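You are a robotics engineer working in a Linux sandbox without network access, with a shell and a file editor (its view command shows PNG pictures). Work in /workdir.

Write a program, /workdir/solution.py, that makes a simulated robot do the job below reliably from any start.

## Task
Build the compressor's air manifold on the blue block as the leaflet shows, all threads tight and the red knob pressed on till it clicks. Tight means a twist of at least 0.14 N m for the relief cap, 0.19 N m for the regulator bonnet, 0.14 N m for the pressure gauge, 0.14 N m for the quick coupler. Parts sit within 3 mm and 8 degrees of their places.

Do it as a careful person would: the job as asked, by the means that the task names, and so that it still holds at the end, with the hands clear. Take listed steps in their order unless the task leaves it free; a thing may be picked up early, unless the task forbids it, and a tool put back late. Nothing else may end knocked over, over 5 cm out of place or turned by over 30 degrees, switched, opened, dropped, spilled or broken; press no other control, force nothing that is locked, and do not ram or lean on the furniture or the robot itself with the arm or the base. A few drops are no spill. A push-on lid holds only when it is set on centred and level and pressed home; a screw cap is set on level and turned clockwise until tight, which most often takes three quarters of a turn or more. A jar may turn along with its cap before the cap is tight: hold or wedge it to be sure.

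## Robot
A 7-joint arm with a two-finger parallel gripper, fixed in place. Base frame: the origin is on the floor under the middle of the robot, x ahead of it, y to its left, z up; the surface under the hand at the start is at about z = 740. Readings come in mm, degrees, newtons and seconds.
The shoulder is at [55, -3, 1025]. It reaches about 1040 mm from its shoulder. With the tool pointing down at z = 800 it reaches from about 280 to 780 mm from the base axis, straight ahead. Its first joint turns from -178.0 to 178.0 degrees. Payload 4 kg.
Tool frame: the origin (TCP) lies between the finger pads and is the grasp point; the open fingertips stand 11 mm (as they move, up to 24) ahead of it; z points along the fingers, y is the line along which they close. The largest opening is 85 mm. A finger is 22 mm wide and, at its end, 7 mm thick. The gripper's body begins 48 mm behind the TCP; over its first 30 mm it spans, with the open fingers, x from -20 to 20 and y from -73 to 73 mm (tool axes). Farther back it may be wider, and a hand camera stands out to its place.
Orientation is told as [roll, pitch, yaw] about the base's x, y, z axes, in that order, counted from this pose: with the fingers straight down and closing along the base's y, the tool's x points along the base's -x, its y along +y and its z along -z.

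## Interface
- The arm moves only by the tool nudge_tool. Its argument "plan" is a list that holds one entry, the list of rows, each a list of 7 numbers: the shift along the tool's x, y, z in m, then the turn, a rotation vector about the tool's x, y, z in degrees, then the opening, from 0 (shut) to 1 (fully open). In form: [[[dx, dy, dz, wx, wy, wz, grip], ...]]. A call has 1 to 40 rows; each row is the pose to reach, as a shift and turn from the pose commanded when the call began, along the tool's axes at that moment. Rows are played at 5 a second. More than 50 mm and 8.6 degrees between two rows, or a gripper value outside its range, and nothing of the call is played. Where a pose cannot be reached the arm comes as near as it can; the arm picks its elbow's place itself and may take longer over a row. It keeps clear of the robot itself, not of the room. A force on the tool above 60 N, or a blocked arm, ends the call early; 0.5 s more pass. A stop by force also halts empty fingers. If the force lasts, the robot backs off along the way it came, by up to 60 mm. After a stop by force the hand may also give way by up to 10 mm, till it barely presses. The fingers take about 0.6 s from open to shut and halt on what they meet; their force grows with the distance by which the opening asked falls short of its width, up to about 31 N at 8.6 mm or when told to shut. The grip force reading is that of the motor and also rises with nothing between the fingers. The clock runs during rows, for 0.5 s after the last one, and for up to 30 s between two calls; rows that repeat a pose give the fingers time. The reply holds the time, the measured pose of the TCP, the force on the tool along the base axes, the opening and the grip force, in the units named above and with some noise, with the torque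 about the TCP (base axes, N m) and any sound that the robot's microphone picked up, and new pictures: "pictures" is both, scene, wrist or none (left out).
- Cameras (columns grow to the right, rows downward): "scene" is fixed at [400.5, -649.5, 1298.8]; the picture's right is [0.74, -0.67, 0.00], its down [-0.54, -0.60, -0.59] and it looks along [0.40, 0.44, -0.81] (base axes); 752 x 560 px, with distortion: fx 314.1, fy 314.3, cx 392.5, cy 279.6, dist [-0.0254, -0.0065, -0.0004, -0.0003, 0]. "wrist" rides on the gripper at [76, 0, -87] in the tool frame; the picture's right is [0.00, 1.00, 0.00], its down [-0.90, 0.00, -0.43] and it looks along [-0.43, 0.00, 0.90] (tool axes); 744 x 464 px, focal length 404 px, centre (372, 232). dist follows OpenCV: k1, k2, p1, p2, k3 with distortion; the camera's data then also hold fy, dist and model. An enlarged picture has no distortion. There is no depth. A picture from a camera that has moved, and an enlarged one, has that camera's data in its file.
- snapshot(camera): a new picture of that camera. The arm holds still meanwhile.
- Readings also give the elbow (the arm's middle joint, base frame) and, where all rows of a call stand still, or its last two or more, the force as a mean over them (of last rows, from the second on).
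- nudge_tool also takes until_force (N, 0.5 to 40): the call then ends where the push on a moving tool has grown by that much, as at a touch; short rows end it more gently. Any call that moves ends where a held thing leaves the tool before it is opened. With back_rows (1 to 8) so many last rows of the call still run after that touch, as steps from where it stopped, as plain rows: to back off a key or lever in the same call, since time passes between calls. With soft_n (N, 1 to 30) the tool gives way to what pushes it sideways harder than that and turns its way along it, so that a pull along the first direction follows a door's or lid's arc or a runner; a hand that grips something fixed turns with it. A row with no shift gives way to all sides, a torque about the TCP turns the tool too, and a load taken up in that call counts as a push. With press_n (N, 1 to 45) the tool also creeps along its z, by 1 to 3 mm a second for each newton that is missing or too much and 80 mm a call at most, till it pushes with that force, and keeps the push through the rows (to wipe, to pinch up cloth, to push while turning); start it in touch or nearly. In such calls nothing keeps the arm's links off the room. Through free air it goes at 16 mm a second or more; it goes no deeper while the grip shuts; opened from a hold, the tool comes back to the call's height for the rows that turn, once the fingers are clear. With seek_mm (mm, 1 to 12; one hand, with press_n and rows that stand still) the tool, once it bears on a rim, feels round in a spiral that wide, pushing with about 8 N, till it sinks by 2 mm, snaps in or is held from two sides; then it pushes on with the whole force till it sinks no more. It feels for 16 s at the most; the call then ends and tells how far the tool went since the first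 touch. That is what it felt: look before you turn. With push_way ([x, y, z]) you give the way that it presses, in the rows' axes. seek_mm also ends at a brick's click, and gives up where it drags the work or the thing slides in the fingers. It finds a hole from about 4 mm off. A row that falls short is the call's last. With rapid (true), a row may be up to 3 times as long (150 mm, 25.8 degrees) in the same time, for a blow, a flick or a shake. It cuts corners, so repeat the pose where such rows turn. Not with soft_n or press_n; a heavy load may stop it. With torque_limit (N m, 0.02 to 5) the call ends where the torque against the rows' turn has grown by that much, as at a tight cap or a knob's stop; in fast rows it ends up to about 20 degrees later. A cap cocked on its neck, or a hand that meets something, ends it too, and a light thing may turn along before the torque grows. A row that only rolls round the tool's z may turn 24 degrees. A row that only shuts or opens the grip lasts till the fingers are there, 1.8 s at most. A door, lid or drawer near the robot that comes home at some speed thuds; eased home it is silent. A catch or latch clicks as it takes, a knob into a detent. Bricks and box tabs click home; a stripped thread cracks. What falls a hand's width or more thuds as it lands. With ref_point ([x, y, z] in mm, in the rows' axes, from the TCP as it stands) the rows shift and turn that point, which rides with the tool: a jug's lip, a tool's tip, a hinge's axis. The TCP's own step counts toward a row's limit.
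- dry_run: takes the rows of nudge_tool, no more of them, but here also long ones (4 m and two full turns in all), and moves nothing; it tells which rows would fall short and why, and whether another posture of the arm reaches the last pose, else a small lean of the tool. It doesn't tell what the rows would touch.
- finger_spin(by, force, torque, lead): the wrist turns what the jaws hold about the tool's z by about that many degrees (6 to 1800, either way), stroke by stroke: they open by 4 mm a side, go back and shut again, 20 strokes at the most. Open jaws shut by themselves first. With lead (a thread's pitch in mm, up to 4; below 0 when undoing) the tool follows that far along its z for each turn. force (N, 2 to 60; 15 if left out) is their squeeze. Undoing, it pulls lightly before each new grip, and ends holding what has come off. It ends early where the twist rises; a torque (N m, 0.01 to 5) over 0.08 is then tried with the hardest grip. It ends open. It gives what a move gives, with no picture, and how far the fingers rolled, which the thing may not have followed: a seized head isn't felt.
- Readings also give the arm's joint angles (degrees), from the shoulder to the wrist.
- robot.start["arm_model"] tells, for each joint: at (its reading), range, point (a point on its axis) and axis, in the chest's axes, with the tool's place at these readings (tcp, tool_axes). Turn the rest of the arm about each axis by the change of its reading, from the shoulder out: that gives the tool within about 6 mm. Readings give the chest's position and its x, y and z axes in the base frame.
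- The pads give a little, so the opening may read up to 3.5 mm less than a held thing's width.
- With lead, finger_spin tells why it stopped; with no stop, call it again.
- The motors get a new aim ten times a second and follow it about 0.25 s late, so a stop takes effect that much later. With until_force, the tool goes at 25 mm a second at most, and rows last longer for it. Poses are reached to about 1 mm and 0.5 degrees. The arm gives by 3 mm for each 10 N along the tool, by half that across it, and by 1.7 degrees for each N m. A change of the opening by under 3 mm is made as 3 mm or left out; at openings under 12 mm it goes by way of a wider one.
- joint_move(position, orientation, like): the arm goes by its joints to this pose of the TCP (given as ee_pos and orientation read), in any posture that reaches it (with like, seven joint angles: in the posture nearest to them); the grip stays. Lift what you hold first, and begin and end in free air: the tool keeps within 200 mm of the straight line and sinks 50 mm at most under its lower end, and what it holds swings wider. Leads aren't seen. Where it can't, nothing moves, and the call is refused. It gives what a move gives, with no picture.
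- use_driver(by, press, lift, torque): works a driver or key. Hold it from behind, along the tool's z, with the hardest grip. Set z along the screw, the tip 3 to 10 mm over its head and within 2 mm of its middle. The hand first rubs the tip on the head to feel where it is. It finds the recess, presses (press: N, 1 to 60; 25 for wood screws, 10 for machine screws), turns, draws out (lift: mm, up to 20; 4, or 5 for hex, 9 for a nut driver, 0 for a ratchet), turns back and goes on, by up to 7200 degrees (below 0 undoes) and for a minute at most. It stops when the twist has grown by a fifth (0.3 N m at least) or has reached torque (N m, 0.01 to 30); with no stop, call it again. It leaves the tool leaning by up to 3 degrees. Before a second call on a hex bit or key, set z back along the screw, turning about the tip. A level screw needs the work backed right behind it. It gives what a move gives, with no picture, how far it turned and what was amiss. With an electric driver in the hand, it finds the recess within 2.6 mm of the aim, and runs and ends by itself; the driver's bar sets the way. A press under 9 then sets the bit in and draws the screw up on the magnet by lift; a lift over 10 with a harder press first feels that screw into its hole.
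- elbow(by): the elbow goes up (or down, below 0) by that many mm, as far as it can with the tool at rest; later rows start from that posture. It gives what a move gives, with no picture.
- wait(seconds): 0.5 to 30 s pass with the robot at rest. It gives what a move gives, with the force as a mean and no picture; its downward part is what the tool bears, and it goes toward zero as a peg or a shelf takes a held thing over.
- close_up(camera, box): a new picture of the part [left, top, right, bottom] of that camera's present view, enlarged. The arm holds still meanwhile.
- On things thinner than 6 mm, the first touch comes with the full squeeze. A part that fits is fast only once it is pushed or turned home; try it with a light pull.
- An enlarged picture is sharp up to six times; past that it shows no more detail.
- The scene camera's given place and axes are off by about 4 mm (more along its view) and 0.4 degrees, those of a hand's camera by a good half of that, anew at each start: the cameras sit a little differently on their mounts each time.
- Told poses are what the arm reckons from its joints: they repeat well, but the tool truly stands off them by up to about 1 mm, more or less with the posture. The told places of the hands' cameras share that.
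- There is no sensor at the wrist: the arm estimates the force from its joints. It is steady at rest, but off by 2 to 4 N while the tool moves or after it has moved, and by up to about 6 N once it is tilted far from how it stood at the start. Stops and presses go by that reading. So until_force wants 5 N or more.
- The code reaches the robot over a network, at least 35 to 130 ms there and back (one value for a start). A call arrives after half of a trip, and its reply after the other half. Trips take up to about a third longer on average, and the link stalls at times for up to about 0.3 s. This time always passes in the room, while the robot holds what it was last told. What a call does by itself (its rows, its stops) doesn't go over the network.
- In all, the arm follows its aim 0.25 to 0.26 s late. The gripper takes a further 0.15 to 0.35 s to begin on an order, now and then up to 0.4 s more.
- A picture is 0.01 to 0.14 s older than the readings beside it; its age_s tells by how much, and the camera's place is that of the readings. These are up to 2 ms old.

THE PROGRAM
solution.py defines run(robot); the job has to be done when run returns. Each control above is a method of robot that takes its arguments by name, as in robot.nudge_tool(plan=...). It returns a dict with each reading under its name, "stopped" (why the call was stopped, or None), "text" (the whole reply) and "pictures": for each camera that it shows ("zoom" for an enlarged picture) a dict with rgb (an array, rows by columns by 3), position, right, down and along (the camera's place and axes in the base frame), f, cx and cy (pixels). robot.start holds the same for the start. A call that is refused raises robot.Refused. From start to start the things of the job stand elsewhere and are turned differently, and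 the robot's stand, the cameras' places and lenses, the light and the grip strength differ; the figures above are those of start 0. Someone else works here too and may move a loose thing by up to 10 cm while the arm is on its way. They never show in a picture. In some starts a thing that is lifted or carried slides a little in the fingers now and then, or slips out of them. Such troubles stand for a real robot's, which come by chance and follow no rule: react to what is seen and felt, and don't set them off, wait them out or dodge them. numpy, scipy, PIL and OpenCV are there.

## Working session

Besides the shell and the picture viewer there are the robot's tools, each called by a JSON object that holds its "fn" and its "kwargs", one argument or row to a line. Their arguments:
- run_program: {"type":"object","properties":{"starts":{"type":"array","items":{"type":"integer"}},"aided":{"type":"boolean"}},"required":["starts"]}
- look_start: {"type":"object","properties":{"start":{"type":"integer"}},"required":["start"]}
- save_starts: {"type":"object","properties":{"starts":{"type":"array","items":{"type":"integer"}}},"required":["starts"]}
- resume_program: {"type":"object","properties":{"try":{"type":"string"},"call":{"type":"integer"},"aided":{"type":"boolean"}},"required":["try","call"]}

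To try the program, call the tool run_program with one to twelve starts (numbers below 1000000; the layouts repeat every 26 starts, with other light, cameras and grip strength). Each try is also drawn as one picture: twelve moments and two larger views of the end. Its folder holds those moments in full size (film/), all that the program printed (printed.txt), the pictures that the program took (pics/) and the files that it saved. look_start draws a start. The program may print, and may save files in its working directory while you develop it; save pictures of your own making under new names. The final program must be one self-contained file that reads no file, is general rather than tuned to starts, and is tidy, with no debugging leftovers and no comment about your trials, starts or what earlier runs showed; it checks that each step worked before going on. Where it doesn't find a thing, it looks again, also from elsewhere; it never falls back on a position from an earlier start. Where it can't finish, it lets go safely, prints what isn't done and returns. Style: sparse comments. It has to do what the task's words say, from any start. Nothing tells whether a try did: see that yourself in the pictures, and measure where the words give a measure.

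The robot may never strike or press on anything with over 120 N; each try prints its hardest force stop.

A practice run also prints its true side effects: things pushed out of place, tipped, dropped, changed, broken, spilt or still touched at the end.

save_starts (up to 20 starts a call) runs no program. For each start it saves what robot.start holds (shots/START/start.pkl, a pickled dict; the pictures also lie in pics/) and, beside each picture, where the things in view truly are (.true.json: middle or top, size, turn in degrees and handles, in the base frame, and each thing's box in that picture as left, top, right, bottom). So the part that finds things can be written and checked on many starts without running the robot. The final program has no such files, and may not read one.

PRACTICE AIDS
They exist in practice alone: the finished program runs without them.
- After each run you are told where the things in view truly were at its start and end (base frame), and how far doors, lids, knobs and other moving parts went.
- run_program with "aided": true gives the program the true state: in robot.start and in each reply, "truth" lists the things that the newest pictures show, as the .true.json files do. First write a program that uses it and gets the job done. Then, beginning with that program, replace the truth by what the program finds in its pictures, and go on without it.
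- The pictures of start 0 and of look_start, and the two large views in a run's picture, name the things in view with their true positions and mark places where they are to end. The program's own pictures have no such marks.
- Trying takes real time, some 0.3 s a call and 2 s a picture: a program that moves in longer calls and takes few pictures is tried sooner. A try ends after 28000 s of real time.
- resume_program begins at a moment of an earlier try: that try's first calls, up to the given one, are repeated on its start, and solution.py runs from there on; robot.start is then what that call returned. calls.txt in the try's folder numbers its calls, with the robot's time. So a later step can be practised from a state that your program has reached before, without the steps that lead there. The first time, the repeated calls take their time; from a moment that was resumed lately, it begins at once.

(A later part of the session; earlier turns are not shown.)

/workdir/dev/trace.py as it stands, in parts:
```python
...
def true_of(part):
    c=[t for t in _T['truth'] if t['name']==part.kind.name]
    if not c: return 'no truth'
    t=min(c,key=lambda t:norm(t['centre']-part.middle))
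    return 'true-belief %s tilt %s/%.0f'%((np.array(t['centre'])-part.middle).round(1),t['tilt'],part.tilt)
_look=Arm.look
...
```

```bash
cd /workdir && cat runs/012_start1/log.txt | cut -c1-210 | sed 's/true-belief/tb/'
```

```text
  33.5 survey [ 335.14 -521.49  777.01] 45.05 [ 0.13 -0.52 -0.24 -0.06 -0.08 -0.16] 11
  33.5 ===== relief poppet
  58.2   recognise relief poppet 1.7
  58.2 inspect relief poppet tb [-0.4  0.2 -1. ] tilt 0/0 moved [-0.74 -0.76 -0.  ]
  76.7 pick relief poppet cost 1.8 lean 0.0 slant 0.0 w 12.0 gap 12.0 J [-76.  64. -30.  52.  28.  70.   1.] call 43
  76.7   in_hand [ 0.24 -0.3  -0.02] turn 0.31 agree 0.86 gap 12.0 tb [-0.3  0.1 -1.2] tilt 1/0
  82.5   in_hand [ 0.42 -0.37  0.16] turn 0.25 agree 0.75 gap 12.0 tb [-0.   0.4 -1. ] tilt 0/1
  88.4    ! nudge_tool 54 stopped in row 5: the force on the tool changed by as much as was asked; the commanded pos 
  88.4 lower [ 0.38  0.18 14.9 ] stopped in row 5: the force on the tool changed by as much as was asked; the commanded pose now lies on the row's line, as far along as the tool got [-0.2  0.1  3. ] lim 3.61
  89.6   push [ 0.47  0.08 14.8 ] [-0.53  0.12  4.83]
  90.8   push [ 0.12 -0.26 14.4 ] [-1.28  0.51  8.09]
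  92.0   push [-0.22 -0.22  9.9 ] [-0.75 -0.36  2.41]
  93.2   push [ 0.03 -0.66  9.4 ] [-2.75 -0.91  2.66]
  93.2   in_hand [ 0.14 -0.22 -0.02] turn 0.34 agree 0.74 gap 12.0 tb [-0.4  0.8 -1.4] tilt 1/0
  98.2 done tb [-1.4  0.8 -4.4] tilt 0/0 [('poppet', [782.0, 808.0], 0)]
  98.2 ===== small spring
 102.0   recognise small spring 0.0
 132.9   recognise small spring 1.42
 132.9 inspect small spring tb [ 3.8 -3.7 23. ] tilt 0/0 moved [ -4.68   4.34 -24.  ]
 132.9 TROUBLE no way to take the small spring
 137.2 ===== small spring
 140.8   recognise small spring 1.64
 140.8 inspect small spring tb [-1.4  1.1 -1. ] tilt 0/0 moved [ 5.24 -4.74 24.  ]
 156.2 pick small spring cost 1.43 lean 0.0 slant 0.0 w 12.6 gap 12.3 J [-49.  62. -12.  46.  11.  72.  40.] call 108
 156.2   in_hand [-0.34  0.14 -0.22] turn 0.38 agree 0.68 gap 12.3 tb [-0.8 -0.5 -1.1] tilt 0/0
 159.2   in_hand [ 0.02  0.03 -0.05] turn 0.52 agree 0.72 gap 12.3 tb [-0.5  0.1 -1. ] tilt 0/0
 168.1    ! nudge_tool 117 stopped in row 19: the force on the tool changed by as much as was asked; the commanded po 
 168.1 lower [ 1.21 -0.53 23.8 ] stopped in row 19: the force on the tool changed by as much as was asked; the commanded pose now lies on the row's line, as far along as the tool got [-1.   0.5  2.6] lim 10
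 169.2   push [ 1.01 -0.15 23.6 ] [-1.03 -0.41  3.68]
 170.4   push [ 1.21 -0.29 23.5 ] [-1.54  0.57  5.51]
 171.7   push [ 1.31 -0.49 23.4 ] [-2.1   1.09  7.19]
 172.8   push [ 1.57 -0.45 23.3 ] [-2.07  0.72  9.87]
 172.8   in_hand [-0.25  0.08 -0.06] turn 0.23 agree 0.77 gap 12.3 tb [-0.9 -0.4 -0.3] tilt 1/0
 177.8 done tb [-1.9  0.6 -0.3] tilt 0/0 [('poppet', [782.0, 808.0], 0), ('spring', [800.0, 824.0], 0)]
 177.8 ===== relief cap
 180.7   recognise relief cap 1.86
 180.7 inspect relief cap tb [-0.1  0.8 -1.6] tilt 94/94 moved [-0.29 -0.36  0.  ]
 202.1 pick relief cap cost 5.38 lean 41.7 slant 52.5 w 23.5 gap 23.7 J [-59.  53. -22. 100. -85.  14. -48.] call 143
 202.1   in_hand [-0.15 -0.17  0.48] turn 0.65 agree 0.85 gap 23.7 tb [-1.1  0.3 -1. ] tilt 94/94
 206.9   in_hand [ 0.43 -0.33  0.81] turn 0.71 agree 0.9 gap 23.7 tb [-1.2 -0.7  1.3] tilt 1/0
 223.2   recognise relief cap 1.97
 223.2 inspect relief cap tb [-1.1  0.  -1. ] tilt 0/0 moved [-0.88 -0.68 -0.  ]
 239.9 pick relief cap cost 1.55 lean 0.0 slant 0.0 w 23.5 gap 23.7 J [-53.  34.  -6. 111.   6.  36. -76.] call 171
 239.9   in_hand [-0.65 -0.41  0.53] turn 0.94 agree 0.84 gap 23.7 tb [ 0.5  0.2 -0.8] tilt 0/0
 245.2   in_hand [-0.24 -0.61  0.12] turn 1.73 agree 0.89 gap 23.7 tb [-0.3 -0.4 -1.2] tilt 1/0
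 260.4    ! nudge_tool 184 stopped in row 5: the force on the tool changed by as much as was asked; the commanded pos 
 260.4 lower [-1.18  0.13  9.3 ] stopped in row 5: the force on the tool changed by as much as was asked; the commanded pose now lies on the row's line, as far along as the tool got [-3.3 -0.3  2.4] lim 10
 261.6   push [-1.18  0.13  9.3 ] [-3.59  0.18  4.04]
 262.8   push [-1.18  0.13  9.3 ] [-4.29  1.01  7.18]
 264.0   push [-1.11  0.09  9.3 ] [-4.75  1.51  8.89]
 265.2   push [-1.11  0.09  9.3 ] [-5.57  2.46 12.  ]
 265.2   in_hand [ 0.59 -0.77 -0.29] turn 0.35 agree 0.96 gap 23.7 tb [-0.3  0.1 -1.3] tilt 0/0
 265.2 yaw ok #####......##########################
 267.8   turn 70 [-0.93 -0.19  8.8 ] [-7.   1.2 11. ] [ 0.13 -0.25  0.1 ] None
 274.8    ! nudge_tool 194 stopped in row 2: the torque grew by the amount asked; the commanded pose is now the measu 
 274.8   turn 87 [-1.48 -0.1   2.  ] [-0.4 -0.6  0.5] [0.22 0.09 0.  ] stopped in row 2: the torque grew by the amount asked; the commanded pose is now the measured one
 279.8    ! nudge_tool 198 stopped in row 2: the torque grew by the amount asked; the commanded pose is now the measu 
 279.8   turn 103 [-1.29 -0.5   1.7 ] [-0.7  0.   1. ] [ 0.22 -0.05 -0.09] stopped in row 2: the torque grew by the amount asked; the commanded pose is now the measured one
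 281.0   twist 1.7 [ 0.12 -0.29 -0.01]
 282.2   twist 2.1 [-0.03 -0.18 -0.01]
 283.4   twist 2.1 [0.32 0.11 0.  ]
 284.6   twist 2.1 [ 0.04 -0.12  0.08]
 285.8   twist 1.8 [-0.09 -0.24  0.07]
 287.0   twist 2.2 [ 0.23 -0.04  0.04]
 291.4 done tb [-0.   0.6  6.4] tilt 0/0 [('poppet', [782.0, 808.0], 0), ('spring', [800.0, 824.0], 0), ('ef cap', [785.0, 835.0], 0)]
 291.4 ===== valve pin
 296.1   recognise valve pin 1.81
 296.1 inspect valve pin tb [-1.4 -0.1 -1.5] tilt 0/0 moved [ 0.21  0.3  -0.  ]
 313.5 pick valve pin cost 1.47 lean 0.0 slant 0.0 w 16.6 gap 16.8 J [-68.  60. -24.  57.  22.  67. -13.] call 225
 313.5   in_hand [ 0.12 -0.22 -0.44] turn 0.07 agree 0.9 gap 16.8 tb [-0.8 -0.3 -0.8] tilt 2/0
 315.3   in_hand [ 0.13 -0.38 -0.42] turn 0.22 agree 0.84 gap 16.8 tb [-0.4  0.2 -0.7] tilt 2/0
 324.2 lower [ -0.1   0.4 -10.3] None [-0.65  0.35  0.82] lim 2.09
 324.2   in_hand [ 0.03 -0.38 -0.49] turn 0.58 agree 0.83 gap 16.8 tb [-0.3 -0.2 -1.2] tilt 2/0
 328.8 done tb [-0.3 -0.2 -3.2] tilt 0/0 [('ve pin', [764.0, 795.0], 0)]
 328.8 ===== regulator piston
 332.1   recognise regulator piston 1.58
 332.1 inspect regulator piston tb [-1.4  0.2 -1. ] tilt 0/0 moved [0.53 0.   0.  ]
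 346.1 pick regulator piston cost 1.47 lean 0.0 slant 0.0 w 36.0 gap 35.7 J [-79.  46. -18.  88.  18.  48.  -6.] call 253
 346.1   in_hand [-0.85 -0.47  1.08] turn 1.12 agree 0.94 gap 35.7 tb [-0.4  0.6 -1.4] tilt 0/0
 349.3   in_hand [-0.56 -0.54  1.21] turn 1.4 agree 0.93 gap 35.7 tb [-0.3  0.1 -1.2] tilt 0/0
 356.9    ! nudge_tool 260 stopped in row 5: the force on the tool changed by as much as was asked; the commanded pos 
 356.9 lower [ 0.06 -0.3   6.2 ] stopped in row 5: the force on the tool changed by as much as was asked; the commanded pose now lies on the row's line, as far along as the tool got [ 0.1 -0.2  1.4] lim 6.32
 358.1   push [ 0.06 -0.4   6.2 ] [-0.29 -0.15  3.42]
 359.3   push [ 0.16 -0.4   6.2 ] [-0.97  0.83  6.87]
 360.5   push [ 0.16 -0.4   6.2 ] [-1.34  1.35  8.53]
 361.7   push [ 0.16 -0.4   6.2 ] [-2.03  2.27 11.69]
 361.7   in_hand [-0.6  -0.56  1.25] turn 1.41 agree 0.85 gap 35.7 tb [-0.5  0.5 -1.2] tilt 0/0
 366.4 done tb [-0.5  0.5 -1.2] tilt 0/0 [('ve pin', [764.0, 795.0], 0), ('piston', [782.0, 814.0], 0)]
 366.4 ===== large spring
 369.0   recognise large spring 1.74
 369.0 inspect large spring tb [-0.3  0.5 -1. ] tilt 0/0 moved [-0.26 -0.55 -0.  ]
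 386.9 pick large spring cost 1.84 lean 0.0 slant 0.0 w 20.6 gap 20.7 J [-56.  69. -27.  34.  26.  81.  61.] call 285
 386.9   in_hand [-0.08  0.31  0.2 ] turn 1.43 agree 0.65 gap 20.7 tb [-2.  -1.2 -0.8] tilt 0/0
 392.3   in_hand [0.37 0.17 0.29] turn 1.7 agree 0.66 gap 20.7 tb [-2.  -0.3 -1.1] tilt 1/0
 403.0    ! nudge_tool 297 stopped in row 6: the force on the tool changed by as much as was asked; the commanded pos 
 403.0 lower [-0.45 -0.18 28.7 ] stopped in row 6: the force on the tool changed by as much as was asked; the commanded pose now lies on the row's line, as far along as the tool got [-0.7  1.   1.9] lim 10
 404.2   push [-0.45 -0.28 28.7 ] [-0.74  0.99  3.71]
 405.4   push [-0.45 -0.28 28.6 ] [-1.29  1.69  7.08]
 406.6   push [-0.45 -0.38 28.6 ] [-1.68  2.08  8.75]
 407.8   push [-0.35 -0.55 28.6 ] [-2.36  3.06 11.96]
 407.8   in_hand [0.1  0.32 0.11] turn 2.26 agree 0.76 gap 20.7 tb [-1.1 -0.4 -0.6] tilt 0/0
 413.0 done tb [-1.1 -0.4 -0.6] tilt 0/0 [('ve pin', [764.0, 795.0], 0), ('piston', [782.0, 814.0], 0), ('spring', [805.0, 837.0], 0)]
 413.0 ===== regulator bonnet
 417.8   recognise regulator bonnet 1.14
 417.8 inspect regulator bonnet tb [ 0.   1.1 -0.8] tilt 108/108 moved [-0.6  -0.98 -0.  ]
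 443.9 pick regulator bonnet cost 4.81 lean 47.7 slant 60.0 w 31.6 gap 32.4 J [-117.   60.   -5.   78.  -60.   51.  -58.] call 325
 443.9   in_hand [ 0.62  0.37 -1.08] turn 0.6 agree 0.81 gap 32.4 tb [ 0.   0.  -1.4] tilt 107/108
 450.1   in_hand [ 1.04  0.22 -0.76] turn 1.01 agree 0.65 gap 32.1 tb [-0.8 -0.6  0.3] tilt 2/0
 466.4   recognise regulator bonnet 1.54
 466.4 inspect regulator bonnet tb [-0.   0.1 -1.5] tilt 0/0 moved [-0.98 -0.59  0.  ]
 483.5 pick regulator bonnet cost 1.42 lean 0.0 slant 0.0 w 31.6 gap 31.5 J [-76.  36. -11. 103.  10.  42. -80.] call 354
 483.5   in_hand [ 0.79 -0.45 -1.43] turn 0.61 agree 0.74 gap 31.5 tb [-0.1  0.1 -1.5] tilt 0/0
 489.1   in_hand [ 0.42 -0.65 -0.65] turn 0.35 agree 0.74 gap 31.5 tb [-0.3 -0.1 -0.8] tilt 0/0
 508.9    ! nudge_tool 368 stopped in row 5: the force on the tool changed by as much as was asked; the commanded pos 
 508.9 lower [-0.95  0.09  9.3 ] stopped in row 5: the force on the tool changed by as much as was asked; the commanded pose now lies on the row's line, as far along as the tool got [-2.4 -0.6  0. ] lim 10
 510.1   push [-0.9   0.18  9.3 ] [-4.32  1.36  2.25]
 511.3   push [-0.9   0.08  9.3 ] [-4.97  2.29  5.49]
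 512.5   push [-0.84  0.18  9.3 ] [-5.32  2.67  7.07]
 513.7   push [-0.84  0.18  9.3 ] [-5.19  1.71  9.66]
 513.7   in_hand [ 0.93 -0.54 -1.28] turn 0.44 agree 0.78 gap 31.5 tb [-0.5  0.  -1.8] tilt 0/0
 513.7 yaw ok ####......###########################
 517.6   turn 80 [-0.28 -0.06  8.5 ] [-5.8  3.  11.5] [ 0.24 -0.11  0.  ] None
 527.6   turn 200 [-1.72  0.23  1.  ] [-7.6  2.4 10.2] [0.35 0.12 0.05] None
 540.0    ! nudge_tool 382 stopped in row 6: the torque grew by the amount asked; the commanded pose is now the measu 
 540.0   turn 313 [-1.47  0.34  0.4 ] [-0.1  0.2  1.6] [ 0.15 -0.03 -0.06] stopped in row 6: the torque grew by the amount asked; the commanded pose is now the measured one
 541.2   twist 1.7 [ 0.2  -0.14 -0.04]
 542.4   twist 2.2 [ 0.39 -0.03 -0.06]
 543.6   twist 1.8 [ 0.15 -0.3  -0.08]
 544.8   twist 2.1 [ 0.15 -0.12 -0.08]
 546.0   twist 2.0 [ 0.28 -0.19 -0.14]
 547.2   twist 2.1 [ 0.11 -0.1  -0.1 ]
 551.4 done tb [-0.  -0.3  6.2] tilt 0/0 [('ve pin', [764.0, 795.0], 0), ('piston', [782.0, 814.0], 0), ('spring', [805.0, 837.0], 0), ('bonnet', [784.0, 859.0], 0)]
 551.4 ===== regulator knob
 557.0   recognise regulator knob 1.75
 557.0 inspect regulator knob tb [-1.5 -1.1 -1.5] tilt 0/0 moved [0.29 1.56 0.  ]
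 575.8 pick regulator knob cost 2.63 lean 15.0 slant 15.0 w 37.6 gap 36.9 J [-93.  69. -31.  43.  38.  59. -26.] call 409
 575.8   in_hand [ 1.37 -0.54 -2.57] turn 0.61 agree 0.96 gap 36.9 tb [-0.1  0.4 -1.3] tilt 0/0
 579.6   in_hand [ 0.66 -0.27 -1.79] turn 0.75 agree 0.96 gap 36.9 tb [-0.1  0.1 -1.2] tilt 1/0
 592.6   recognise regulator knob 1.73
 592.6 inspect regulator knob tb [-0.7 -0.1 -1.5] tilt 0/0 moved [ 0.71 -0.36  0.  ]
 609.4 pick regulator knob cost 1.75 lean 0.0 slant 0.0 w 37.6 gap 37.5 J [-79.  40. -16. 104.  17.  38. -87.] call 436
 609.4   in_hand [ 1.03 -0.52 -1.33] turn 0.18 agree 0.87 gap 37.5 tb [-0.7 -0.6 -1.4] tilt 0/0
 615.2   in_hand [ 0.86 -0.4  -1.21] turn 0.13 agree 0.83 gap 37.5 tb [ 0.1 -0.2 -0.7] tilt 0/0
 621.4    ! nudge_tool 447 stopped in row 6: the force on the tool changed by as much as was asked; the commanded pos 
 621.4 lower [-0.12 -0.24 80.6 ] stopped in row 6: the force on the tool changed by as much as was asked; the commanded pose now lies on the row's line, as far along as the tool got [-0.9  0.9  2. ] lim 10
 622.6   push [-0.22 -0.14 80.4 ] [-1.13  1.17  3.72]
 623.8   push [-0.19 -0.06 80.3 ] [-2.69  1.87  7.42]
 625.0   push [-0.52  0.46 75.8 ] [-1.53  0.5   0.74]
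 626.2   push [-0.51  0.41 75.3 ] [-3.9   2.83  2.51]
 626.2   in_hand [ 0.95 -0.4  -1.12] turn 0.09 agree 0.81 gap 37.5 tb [ 0.1 -1.2 -0.8] tilt 0/0
 630.0    ! nudge_tool 453 None heard: snap
 630.0 press [-1.52 -1.24 53.4 ] [-6.37  6.19 20.32] -286.9, 1312.0]
joints allow a turn about the tool's z of: [150.0, -280.0]
chest position: [-0.5, 0.2, 1025.1]
chest axes: [[1.0, 0.0, 0.0004], [0.0, 1.0, -0.0004], [-0.0004, 0.0004, 1.0]]
heard: snap
 634.6 done tb [ 0.1  1.3 16.1] tilt 0/0 [('ve pin', [764.0, 795.0], 0), ('piston', [782.0, 814.0], 0), ('spring', [805.0, 837.0], 0), ('bonnet', [784.0, 859.0], 0), ('r knob', [847.0, 872.0], 0)]
 634.6 ===== pressure gauge
 637.3   recognise pressure gauge 1.15
 637.3 inspect pressure gauge tb [-4.   2.3 -1. ] tilt 0/0 moved [-6.82 13.6  -1.  ]
 655.1 pick pressure gauge cost 1.62 lean 0.0 slant 0.0 w 42.0 gap 42.0 J [-93.  57. -34.  69.  32.  62.  16.] call 472
 655.1   in_hand [-1.02 -0.08  0.22] turn 1.15 agree 0.87 gap 42.0 tb [-1.6  0.7 -1.4] tilt 1/0
 660.2   in_hand [-0.91 -0.03 -0.54] turn 0.48 agree 0.81 gap 42.0 tb [-2.2  0.6 -0.9] tilt 1/0
 667.9    ! nudge_tool 483 stopped in row 13: the force on the tool changed by as much as was asked; the commanded po 
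 667.9 lower [ 0.68 -0.05 -5.2 ] stopped in row 13: the force on the tool changed by as much as was asked; the commanded pose now lies on the row's line, as far along as the tool got [-1.8 -0.2  1.3] lim 10
 669.0   push [ 0.68 -0.05 -5.2 ] [-2.21  0.22  3.36]
 670.2   push [ 0.68 -0.05 -5.3 ] [-2.76  1.05  6.68]
 671.5   push [ 0.68 -0.15 -5.3 ] [-3.05  1.51  8.27]
 672.7   push [ 0.68 -0.15 -5.3 ] [-3.66  2.44 11.33]
 672.7   in_hand [-0.43  0.14 -0.46] turn 0.77 agree 0.84 gap 42.0 tb [-1.4  0.1 -0.7] tilt 0/0
 672.7 yaw ok .############......##########........
 672.7   turn 0 [ 0.68 -0.15 -5.3 ] [-3.66  2.44 11.33] [ 0.19 -0.29  0.11] None
 680.0    ! nudge_tool 492 stopped in row 1: the torque grew by the amount asked; the commanded pose is now the measu 
 680.0   turn 9 [ -1.57  -0.6  -11.1 ] [-0.9  0.2  1.1] [ 0.   -0.15 -0.02] stopped in row 1: the torque grew by the amount asked; the commanded pose is now the measured one
 688.1   turn 109 [ -1.72   0.44 -11.1 ] [-3.4  5.8 13.4] [ 0.09 -0.13  0.03] None
 697.2    ! nudge_tool 500 stopped in row 3: the torque grew by the amount asked; the commanded pose is now the measu 
 697.2   turn 150 [ -1.73  -0.05 -18.  ] [-1.6  1.1  1.5] [-0.09 -0.1  -0.16] stopped in row 3: the torque grew by the amount asked; the commanded pose is now the measured one
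 698.4   twist 1.8 [ 0.02 -0.02 -0.13]
 699.6   twist 2.1 [ 0.05  0.03 -0.04]
 700.8   twist 1.8 [ 0.06  0.03 -0.09]
 702.0   twist 2.2 [-0.05 -0.03 -0.14]
 703.2   twist 1.8 [ 0.    0.1  -0.15]
 704.4   twist 2.3 [-0.09  0.11 -0.14]
 708.8 done tb [ 1.1 -0.1 11.1] tilt 0/0 [(' gauge', [770.0, 810.0], 0)]
 708.8 ===== quick coupler
 715.4   recognise quick coupler 1.5
 715.4 inspect quick coupler tb [-1.3  0.2 -0.5] tilt 90/90 moved [ 0.12 -0.12 -0.  ]
 732.6 pick quick coupler cost 4.16 lean 37.5 slant 52.5 w 25.0 gap 24.9 J [-102.   68.  -26.   57.  -16.   52.   89.] call 527
 732.6   in_hand [ 0.39  0.02 -0.32] turn 0.05 agree 0.91 gap 24.9 tb [-0.4  0.3 -0.9] tilt 90/90
 738.5   in_hand [-1.16  0.34 -1.23] turn 0.39 agree 0.93 gap 24.9 tb [-0.8 -0.9  0.9] tilt 0/0
 752.5   recognise quick coupler 1.3
 752.5 inspect quick coupler tb [-0.6  0.1 -1. ] tilt 0/0 moved [-0.43 -0.62 -0.  ]
 766.8 pick quick coupler cost 1.45 lean 0.0 slant 0.0 w 25.0 gap 24.9 J [-67.  36.   2. 104.  -2.  40.  70.] call 553
 766.8   in_hand [ 0.99  0.01 -0.26] turn 0.46 agree 0.8 gap 24.9 tb [ 0.  -0.3 -0.6] tilt 1/0
 772.0   in_hand [ 1.03 -0.05 -0.1 ] turn 0.43 agree 0.77 gap 24.9 tb [ 0.5  0.  -0.7] tilt 1/0
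 779.3    ! nudge_tool 564 stopped in row 12: the force on the tool changed by as much as was asked; the commanded po 
 779.3 lower [-0.74  0.31 -4.  ] stopped in row 12: the force on the tool changed by as much as was asked; the commanded pose now lies on the row's line, as far along as the tool got [-1.7 -0.3  2.1] lim 10
 780.5   push [-0.74  0.31 -4.  ] [-1.72  0.14  3.87]
 781.7   push [-0.74  0.31 -4.  ] [-2.05  0.94  7.14]
 782.9   push [-0.74  0.31 -4.  ] [-2.28  1.53  8.7 ]
 784.1   push [-0.74  0.31 -4.  ] [-2.74  2.7  11.64]
 784.1   in_hand [ 0.68  0.01 -0.07] turn 0.5 agree 0.79 gap 24.3 tb [-0.6  0.1 -1. ] tilt 0/0
 784.1 yaw ok ###########################......####
 788.1   turn 120 [-1.   -0.42 -4.9 ] [-1.6  3.5 10.5] [0.11 0.05 0.05] None
 794.8    ! nudge_tool 574 stopped in row 1: the torque grew by the amount asked; the commanded pose is now the measu 
 794.8   turn 129 [ -0.69   0.21 -10.6 ] [-0.3  2.1  2.1] [-0.08  0.05  0.01] stopped in row 1: the torque grew by the amount asked; the commanded pose is now the measured one
 796.0   twist 1.8 [-0.1  -0.08 -0.03]
 797.2   twist 2.0 [ 0.03 -0.09 -0.08]
 798.4   twist 1.9 [-0.14 -0.11 -0.05]
 799.6   twist 2.0 [ 0.07 -0.29  0.01]
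 800.8   twist 2.0 [-0.03  0.01  0.02]
 802.0   twist 2.1 [0.02 0.02 0.  ]
 806.4 done tb [-0.6  0.3  4.6] tilt 0/0 [('oupler', [771.0, 819.0], 0)]
 806.4 ===== quick coupler
 811.9   recognise quick coupler 1.54
 811.9 inspect quick coupler tb [-1.4  0.5 -1.5] tilt 90/90 moved [ 0.1 -0.6  0. ]
 828.3 pick quick coupler cost 4.15 lean 37.5 slant 52.5 w 25.0 gap 24.9 J [-88.  70. -37.  59.  -3.  47.  79.] call 601
 828.3   in_hand [ 0.23  0.26 -0.09] turn 0.7 agree 0.86 gap 24.9 tb [-0.2 -0.6 -0.9] tilt 90/90
 834.4   in_hand [-0.99  0.22 -0.95] turn 0.55 agree 0.86 gap 24.9 tb [-0.9 -0.8  0.3] tilt 1/1
 848.4   recognise quick coupler 1.2
 848.4 inspect quick coupler tb [-0.6  0.4 -1. ] tilt 0/0 moved [-0.43  0.08 -0.  ]
 863.2 pick quick coupler cost 1.45 lean 0.0 slant 0.0 w 25.0 gap 24.0 J [-77.  37. -14. 104.  13.  41.  56.] call 627
 863.2   in_hand [ 0.63 -0.   -0.12] turn 0.9 agree 0.89 gap 24.0 tb [-0.8  0.1 -1.1] tilt 0/0
 868.5   in_hand [ 0.59  0.21 -0.21] turn 0.95 agree 0.82 gap 24.0 tb [-0.   0.  -1.6] tilt 0/0
 876.0    ! nudge_tool 638 stopped in row 12: the force on the tool changed by as much as was asked; the commanded po 
 876.0 lower [-0.36  0.21 -4.2 ] stopped in row 12: the force on the tool changed by as much as was asked; the commanded pose now lies on the row's line, as far along as the tool got [-1.7  0.5  1.6] lim 10
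 877.1   push [-0.36  0.21 -4.2 ] [-1.76  0.77  3.42]
 878.4   push [-0.36  0.21 -4.2 ] [-2.03  1.57  6.66]
 879.5   push [-0.36  0.21 -4.2 ] [-2.24  2.16  8.05]
 880.8   push [-0.37  0.19 -4.2 ] [-2.62  3.24 10.84]
 880.8   in_hand [ 0.4   0.   -0.01] turn 0.76 agree 0.84 gap 24.0 tb [-0.7 -0.3 -0.8] tilt 0/0
 880.8 yaw ok ############################......###
 885.7   turn 120 [-1.26  0.03 -4.7 ] [-4.1  2.7 12.8] [ 0.34 -0.2   0.09] None
 894.9    ! nudge_tool 648 stopped in row 4: the torque grew by the amount asked; the commanded pose is now the measu 
 894.9   turn 180 [ -0.59  -0.55 -11.8 ] [-1.3  2.4  1.7] [-0.14 -0.15 -0.05] stopped in row 4: the torque grew by the amount asked; the commanded pose is now the measured one
 896.1   twist 1.8 [-0.05 -0.21  0.08]
 897.3   twist 2.0 [0.02 0.05 0.03]
 898.5   twist 2.1 [-0.03 -0.09 -0.02]
 899.6   twist 1.9 [-0.15 -0.2  -0.05]
 900.9   twist 2.0 [-0.13  0.07  0.  ]
 902.1   twist 2.0 [-0.11 -0.04  0.03]
 906.7 done tb [-0.3  0.4  5.8] tilt 0/0 [('oupler', [771.0, 819.0], 0)]
```

```bash
cd /workdir && cat src/00_head.py src/30_arm.py src/40_plan.py
```

```text
"""Builds the air manifold: finds the block and the parts with the hand camera, then fits them in the leaflet's order."""
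from functools import lru_cache

import cv2
import numpy as np
from scipy import ndimage
from scipy.spatial import ConvexHull
from scipy.spatial.transform import Rotation

# Lengths are in mm, angles in degrees, forces in N, torques in N m.
X, Y, Z = np.eye(3)
TOOL_DOWN = np.diag([-1.0, 1.0, -1.0])
CAMERA_AT = np.array([76.0, 0.0, -87.0])
CAMERA_ALONG = np.array([-0.43, 0.0, 0.903])
UPPER_ARM, FOREARM, WRIST = 420.8, 314.3, 309.5
TABLE_GUESS = 740.0

BLOCK_HALF = np.array([152.5, 30.0])
BLOCK_HEIGHT = 36.0
RIM_HEIGHT = 14.0
# Ports: place along the block, height and radius of the mouth's edge.
PORTS = {
    'outer': (-127.5, 0.0, 7.97),
    'inner': (-77.6, 0.0, 7.97),
    'gauge': (-17.6, 0.0, 6.28),
    'regulator': (58.4, RIM_HEIGHT, 19.65),
    'relief': (124.8, RIM_HEIGHT, 7.78),
}
TABLE, BRASS, RED, BLACK, WHITE, STEEL, WOOD, BLUE, KNOWN = range(9)


class Trouble(Exception):
    pass


def unit(v):
    v = np.asarray(v, float)
    return v / np.maximum(np.linalg.norm(v, axis=-1, keepdims=True), 1e-12)


def norm(v):
    return np.linalg.norm(v, axis=-1)


def rotation(vector):
    return Rotation.from_rotvec(np.array(vector, float), degrees=True).as_matrix()


def rotation_vector(matrix):
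    return Rotation.from_matrix(matrix).as_rotvec(degrees=True)


def angle_between(a, b):
    return np.degrees(np.arccos(np.clip((unit(a) * unit(b)).sum(-1), -1, 1)))


def wrap(angle):
    return (angle + 180) % 360 - 180


def dot(a, b):
    return (a * b).sum(-1)


def over(value, limit):
    return np.maximum(value - limit, 0)


def heading(yaw):
    yaw = np.radians(yaw)
    return np.stack([np.cos(yaw), np.sin(yaw), np.zeros_like(yaw)], -1)


def yaw_of(v):
    return np.degrees(np.arctan2(v[..., 1], v[..., 0]))


def frame_along(z, near_x=None):
    z = unit(z)
    if near_x is None or norm(np.cross(z, near_x)) < 1e-6:
        near_x = X if abs(z[0]) < 0.9 else Y
    x = unit(near_x - z * (z @ near_x))
    return np.column_stack([x, np.cross(z, x), z])


def tool_frame(yaw, pitch=0.0):
    return rotation(Z * yaw) @ TOOL_DOWN @ rotation(Y * pitch)


def lattice(*axes):
    return np.stack(np.meshgrid(*axes, indexing='ij'), -1).reshape(-1, len(axes))


def span(low, high, step):
    return np.linspace(low, high, max(2, int(np.ceil(abs(high - low) / step)) + 1))


# ---------------------------------------------------------------- the arm

def split_lean(frame):
    """A tool frame as its lean from straight down (a rotation vector) and its yaw."""
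    axis = np.cross(-Z, frame[:, 2])
    lean = unit(axis) * angle_between(-Z, frame[:, 2])
    return lean, float(yaw_of((rotation(-lean) @ frame @ TOOL_DOWN)[:, 0]))


class Arm:
    def __init__(self, robot):
        self.robot = robot
        self.read(robot.start)
        self.aim, self.aim_frame = self.at.copy(), self.frame.copy()
        self.opening = min(self.gap, 85.0)
        self.mount = np.zeros(6)
        points = np.array(robot.start['arm_model']['point'])
        self.shoulder = robot.start['chest position'] + np.append(points[0, :2], points[1, 2])

    def read(self, reply):
        self.reply = reply
        self.at = np.array(reply['ee_pos'], float)
        self.frame = Rotation.from_euler('xyz', reply['orientation'], degrees=True).as_matrix() @ TOOL_DOWN
        self.gap = reply['finger_gap']
        self.joints = np.array(reply['joint angles'], float)
        self.force = np.array(reply.get('mean force', reply['contact_force']), float)
        self.torque = np.array(reply['ft_torque'], float)
        return reply

    def rows(self, poses, openings=None):
        openings = [self.opening] * len(poses) if openings is None else openings
        return [[float(v) for v in (*((at - self.aim) @ self.aim_frame / 1000),
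                                    *rotation_vector(self.aim_frame.T @ frame), np.clip(opening / 85, 0, 1))]
                for (at, frame), opening in zip(poses, openings)]

    def play(self, poses, openings=None, **options):
        """Runs the poses as rows; gives the reason if the call was stopped."""
        reply = self.read(self.robot.nudge_tool(plan=[self.rows(poses, openings)], **options))
        self.aim, self.aim_frame = poses[-1]
        if openings is not None:
            self.opening = openings[-1]
        if reply['stopped'] or 'press_n' in options or self.off(*poses[-1]) > 4:
            self.aim, self.aim_frame = self.at.copy(), self.frame.copy()
        return reply['stopped']

    def off(self, at, frame):
        return max(norm(at - self.at), 2 * norm(rotation_vector(self.frame.T @ frame)))

    def line(self, at, frame=None, step=45.0, turn=8.0):
        frame = self.aim_frame if frame is None else frame
        shift, spin = at - self.aim, rotation_vector(self.aim_frame.T @ frame)
        count = int(max(1, np.ceil(norm(shift) / step), np.ceil(norm(spin) / turn)))
        return [(self.aim + shift * k / count, self.aim_frame @ rotation(spin * k / count)) for k in range(1, count + 1)]

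    def follow(self, poses, **options):
        for k in range(0, len(poses), 20):
            stopped = self.play(poses[k:k + 20], **options)
            if stopped:
                return stopped

    def move(self, at, frame=None, step=45.0, rest=0, **options):
        poses = self.line(at, frame, step)
        return self.follow(poses + poses[-1:] * rest, **options)

    def settle(self, at, frame):
        """Takes out what the arm stands off the pose."""
        for _ in range(3):
            if norm(at - self.at) < 0.25 and norm(rotation_vector(self.frame.T @ frame)) < 0.25:
                break
            self.aim, self.aim_frame = self.at.copy(), self.frame.copy()
            self.move(at, frame, rest=1)

    def grip(self, opening):
        self.play([(self.aim, self.aim_frame)] * 2, [opening] * 2)

    def posture(self, at, frame):
        """With the elbow up: the wrist's distance from the shoulder, and the last three joints."""
        tool = frame[..., 2]
        wrist = at - WRIST * tool - self.shoulder
        stretch, way = norm(wrist)[..., None], unit(wrist)
        side = unit(np.cross(Z, way))
        along = (UPPER_ARM ** 2 - FOREARM ** 2 + stretch ** 2) / (2 * stretch)
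        forearm = wrist - way * along - np.cross(way, side) * np.sqrt(over(UPPER_ARM ** 2, along ** 2))
        hinge = unit(np.cross(forearm, tool))
        roll = np.degrees(np.arctan2(dot(hinge, frame[..., 0]), -dot(hinge, frame[..., 1])))
        return stretch[..., 0], angle_between(side, hinge), angle_between(forearm, tool), roll

    def strain(self, at, frame):
        """How awkward the poses are for the arm; from 10 on they are out of reach."""
        stretch, twist, bend, roll = self.posture(at, frame)
        terms = (over(stretch, 660) / 66, over(340, stretch) / 65, over(twist, 60) / 55,
                 over(bend, 96) / 16, over(40, bend) / 24, over(abs(roll), 60) / 100)
        return sum(np.where(term < 1, term ** 2, 10 * term) for term in terms)

    def swing(self, start, end, roll):
        """Poses from start to end that turn the way the last joint's range allows; roll is that joint at the start."""
        (lean0, yaw0), (lean1, yaw1) = split_lean(start[1]), split_lean(end[1])
        bearings = yaw_of(np.array([start[0], end[0]]) - self.shoulder)
        turn = self.posture(*end)[3] - roll + wrap(bearings[1] - bearings[0])
        turn += wrap(yaw1 - yaw0 - turn)
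        count = int(max(1, np.ceil(norm(end[0] - start[0]) / 45), np.ceil((abs(turn) + norm(lean1 - lean0)) / 8.3)))
        return [(start[0] + (end[0] - start[0]) * k, rotation(lean0 + (lean1 - lean0) * k) @ tool_frame(yaw0 + turn * k))
                for k in np.arange(1, count + 1) / count]

    def look(self, target=None, half=None):
        """The hand camera's picture, or the part of it that shows half mm round the target."""
        if target is None:
            picture = self.robot.snapshot(camera='wrist')['pictures']['wrist']
            self.lens = picture['f'], picture['cx'], picture['cy'], picture['rgb'].shape[1::-1]
            return View(picture, self.mount, self.gap)
        f, cx, cy, size = self.lens
        along = unit(CAMERA_ALONG)
        local = np.array([Y, np.cross(along, Y), along]) @ ((target - self.at) @ self.frame - CAMERA_AT) - self.mount[:3]
        size = np.array(size, float)
        box = size * np.clip(2 * half * f / local[2] / size[1], 1 / 6, 1)
        corner = np.clip(local[:2] / local[2] * f + [cx, cy] - box / 2, 0, size - box)
        reply = self.robot.close_up(camera='wrist', box=[int(round(v)) for v in (*corner, *(corner + box))])
        return View(reply['pictures']['zoom'], self.mount, self.gap)


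def camera_pose(target, distance, frame):
    """The tool's pose that puts the target in the middle of the hand camera's picture."""
    return target - frame @ (unit(CAMERA_ALONG) * distance + CAMERA_AT), frame



# ---------------------------------------------------------------- planning grasps

HOVER = 35.0


def clearance(bench, at, frame, gap, skip=(), held=None):
    """The least room to spare between the hand, with what it holds, and the bench; a list of poses gives a list."""
    points, need = hand_cloud(round(gap))
    points = np.asarray(at)[..., None, :] + points @ np.swapaxes(frame, -1, -2)
    spare = (np.minimum(bench.room(points, skip, 40.0), points[..., 2] - bench.table) - need).min(-1)
    if held is not None:
        points = np.asarray(at)[..., None, :] + np.vstack(held.clouds()) @ np.swapaxes(frame, -1, -2)
        spare = np.minimum(spare, np.minimum(bench.room(points, skip), points[..., 2] - bench.table).min(-1))
    return spare


class Grasp:
    """A pose of the tool at a part, the part's width there and how far the fingers open round it."""

    def __init__(self, part, at, frame, width, opening):
        self.at, self.frame, self.width, self.opening = at, frame, width, opening
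        self.held = part.seen_from(at, frame)

    def follow(self, part):
        """The tool's pose for the part in a slightly different place."""
        before = self.held.carried_to(self.at, self.frame)
        frame = turn_onto(before.axis, part.axis) @ self.frame
        return part.middle - frame @ self.held.middle, frame

    def poses_for(self, target):
        """Poses of the tool, all round the vertical, that put the part's middle and tilt at the target's."""
        level = Y if abs(self.held.axis[1]) < 0.7 else X
        own = frame_along(self.held.axis, level)
        across = heading(np.arange(0, 360, 15.0))
        if 30 < target.tilt < 150:
            across = unit(np.cross(Z, target.axis)) * [[1], [-1]]
        frames = np.array([frame_along(target.axis, way) @ own.T for way in across])
        return target.middle - frames @ self.held.middle, frames


def turn_onto(a, b):
    return rotation(unit(np.cross(a, b)) * angle_between(a, b))


def top_grasps(part):
    """Poses straight along an upright part's axis."""
    kind = part.kind
    width = 2 * kind.radii[kind.hold]
    frames = np.array([tool_frame(yaw) for yaw in range(0, 360, 10)])
    ats = np.tile(part.at(kind.tips) + Z * tip_ahead(width), (len(frames), 1))
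    return [(ats, frames, width, np.zeros(len(frames)))]


def side_grasps(part, tilt):
    """Poses with the pads on one step of the part, from which the part can be turned to the given tilt."""
    kind, choices = part.kind, []
    slants = np.arange(-180, 180, 7.5 if tilt < 45 else 15)
    slants = slants[abs(abs(slants) - tilt) < 63]
    spins = np.arange(0, 360, 15.0) if abs(part.axis[2]) > 0.8 else np.add.outer((90, 270), (0, -10, 10, -20, 20, -32, 32)).ravel()
    for step, (low, high, radius) in enumerate(zip(kind.bottoms, kind.tops, kind.radii)):
        if step != kind.hold and (high - low < 15 or radius < kind.radii[kind.hold]):
            continue
        places = lattice(span(low + 4, high - 4, 7), (0, -3.5, 3.5, -7, 7), (2.5, 4.5, 7, 11))
        slant, spin, index = lattice(slants, spins, range(len(places))).T
        closing = heading(spin) @ frame_along(part.axis, Z).T
        angle = np.radians(slant)[:, None]
        along = np.sin(angle) * np.cross(closing, part.axis) - np.cos(angle) * part.axis
        down = along[:, 2] < -0.45
        (height, aside, depth), slant, closing, along = places[index[down].astype(int)].T, slant[down], closing[down], along[down]
        frames = np.stack([np.cross(closing, along), closing, along], -1)
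        tip = tip_ahead(2 * radius)
        ats = part.at(height[:, None]) - aside[:, None] * frames[..., 0] - (tip - depth)[:, None] * along
        line = np.arange(low + 0.5, high)
        touch = (part.at(line[:, None]) - ats[:, None]) @ frames
        on_pad = (abs(touch[..., 0]) < 9.5) & (abs(touch[..., 2] - tip + 18) < 16.5)
        length = on_pad.sum(1)
        overhang = abs((on_pad * line).sum(1) / np.maximum(length, 1) - kind.length / 2)
        cost = over(min(14, high - low), length) / 4 + 10 * (length < 5) + overhang / 25 + abs(aside) / 7
        cost += ((abs(slant) - tilt) / 50) ** 2 + 3 * abs(closing[:, 2]) + (step != kind.hold) / 2
        choices.append((ats, frames, 2 * radius, cost))
    return choices


def end_grasps(part):
    """Poses with a pad on each end face of a lying part."""
    side, lean, aside, depth = lattice((-1, 1), span(-48, 48, 12), (0, -3, 3, -6, 6), (1, 3, 5, 8, 12)).T
    closing = side[:, None] * part.axis
    along = heading(lean + 180) @ frame_along(part.axis, Z).T
    frames = np.stack([np.cross(closing, along), closing, along], -1)
    width = part.kind.length
    ats = part.middle - aside[:, None] * frames[..., 0] - (tip_ahead(width) - depth)[:, None] * along
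    return [(ats, frames, width, 4 + abs(aside) / 3 + over(8, depth) / 3)] if 60 < part.tilt < 120 else []


def grasps(part, choices, bench, arm, skip=()):
    """Yields those of the poses that the hand can take, the best first."""
    skip, ranked = [part, *skip], []
    for ats, frames, width, cost in choices:
        cost = cost + arm.strain(ats, frames) + (angle_between(frames[..., 2], -Z) / 55) ** 2
        cost += angle_between(frames[..., 0] * [1, 1, 0], arm.frame[:, 0] * [1, 1, 0]) / 600
        keep = np.argsort(cost)[:min(5000, (cost < 10).sum())]
        for opening in {min(85.0, max(15.0, width + extra)) for extra in (12, 7, 4)} if len(keep) else ():
            tips = np.vstack([fingertip_cloud(opening), fingertip_cloud(width)[::2]])
            points = ats[keep, None] + tips @ np.swapaxes(frames[keep], 1, 2)
            room, height = bench.room(points, skip, 10.0).min(1), points[..., 2].min(1) - bench.table
            total = cost[keep] + 8 / np.maximum(room, 0.5) + 2.5 / np.maximum(height, 0.5) + 6 / (opening - width)
            ranked += [(total[k], ats[keep[k]], frames[keep[k]], width, opening) for k in np.nonzero((room > 0.8) & (height > 1.2))[0]]
    for cost, *pose in sorted(ranked, key=lambda entry: entry[0])[:500]:
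        grasp = Grasp(part, *pose)
        if fits_round(grasp) and way_clear(bench, grasp.at, grasp.frame, grasp, skip):
            grasp.cost = cost
            yield grasp


def fits_round(grasp):
    """Whether only the pads meet the part, on the way down to it and when they shut."""
    points = hand_cloud(round(grasp.width + 1.5))[0]
    near = points[points[:, 2] > -75]
    if grasp.held.distance(near).min() < 0.2:
        return False
    points = hand_cloud(round(grasp.opening))[0]
    near = points[points[:, 2] > -75] + span(0, HOVER, 7)[:, None, None] * grasp.frame[2]
    return grasp.held.distance(near).min() > min(2.5, 0.4 * (grasp.opening - grasp.width))


def way_clear(bench, at, frame, grasp, skip):
    """Whether the hand has room at the pose, shut and open, and straight above it."""
    if clearance(bench, at, frame, grasp.opening, skip) < 0 or clearance(bench, at, frame, grasp.width, skip) < 0:
        return False
    return clearance(bench, at + np.array([8, 18, HOVER, 70])[:, None] * Z, frame, grasp.opening, skip).min() > 0


def placing(grasp, target, bench, arm, skip):
    """The easiest pose of the tool that puts the held part on the target, with its cost."""
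    ats, frames = grasp.poses_for(target)
    cost = arm.strain(ats, frames) + arm.strain(ats + Z * HOVER, frames) + 10 * (frames[:, 2, 2] > -0.4)
    cost += angle_between(frames[..., 1] * [1, 1, 0], grasp.frame[:, 1] * [1, 1, 0]) / 600
    for index in np.argsort(cost):
        if cost[index] < 10 and way_clear(bench, ats[index], frames[index], grasp, skip):
            return cost[index], ats[index], frames[index]


def route(bench, arm, at, frame, held=None, skip=()):
    """The lowest path up, across and down to the pose that stays clear of everything."""
    home = bench.block.place([0, 120, 0])
    best, best_spare = None, -np.inf
    for rise, detour in [(rise, detour) for detour in (False, True) for rise in (0, 25, 50, 90, 140, 200, 280)]:
        level = max(arm.aim[2], at[2], bench.table + 40 + rise)
        stops = [(arm.aim * [1, 1, 0] + Z * level, arm.aim_frame), (at * [1, 1, 0] + Z * level, frame)]
        if detour:
            stops.insert(1, (home * [1, 1, 0] + Z * level, tool_frame(yaw_of(home - arm.shoulder) + 180)))
        across, roll = [], arm.joints[6]
        for start, end in zip(stops, stops[1:]):
            across += arm.swing(start, end, roll)
            roll = arm.posture(*end)[3]
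        ats, frames = (np.array(column) for column in zip(stops[0], *across))
        stretch, _, bend, _ = arm.posture(ats, frames)
        beyond = over(stretch, max(728, stretch[0])) + over(min(255, stretch[0]), stretch) + over(bend, max(114, bend[0]))
        ats = np.vstack([ats, (ats[1:] + ats[:-1]) / 2])
        spare = clearance(bench, ats, np.vstack([frames, frames[1:]]), max(arm.gap, arm.opening), skip, held)
        moved = np.minimum(norm(ats - arm.aim), norm(ats - at))
        spare = (spare - np.minimum(14, 0.3 * moved)).min() - 10 * beyond.max()
        if spare > best_spare:
            rising = arm.line(*stops[0]) if level > arm.aim[2] + 1 else []
            sinking = [(at + Z * z, frame) for z in span(level - at[2], 0, 40)] if level > at[2] + 1 else []
            best, best_spare = rising + rising[-1:] + across + sinking + [(at, frame)], spare
        if spare > 0:
            break
    if best_spare < -12:
        raise Trouble('no clear way for the arm')
    return best
```

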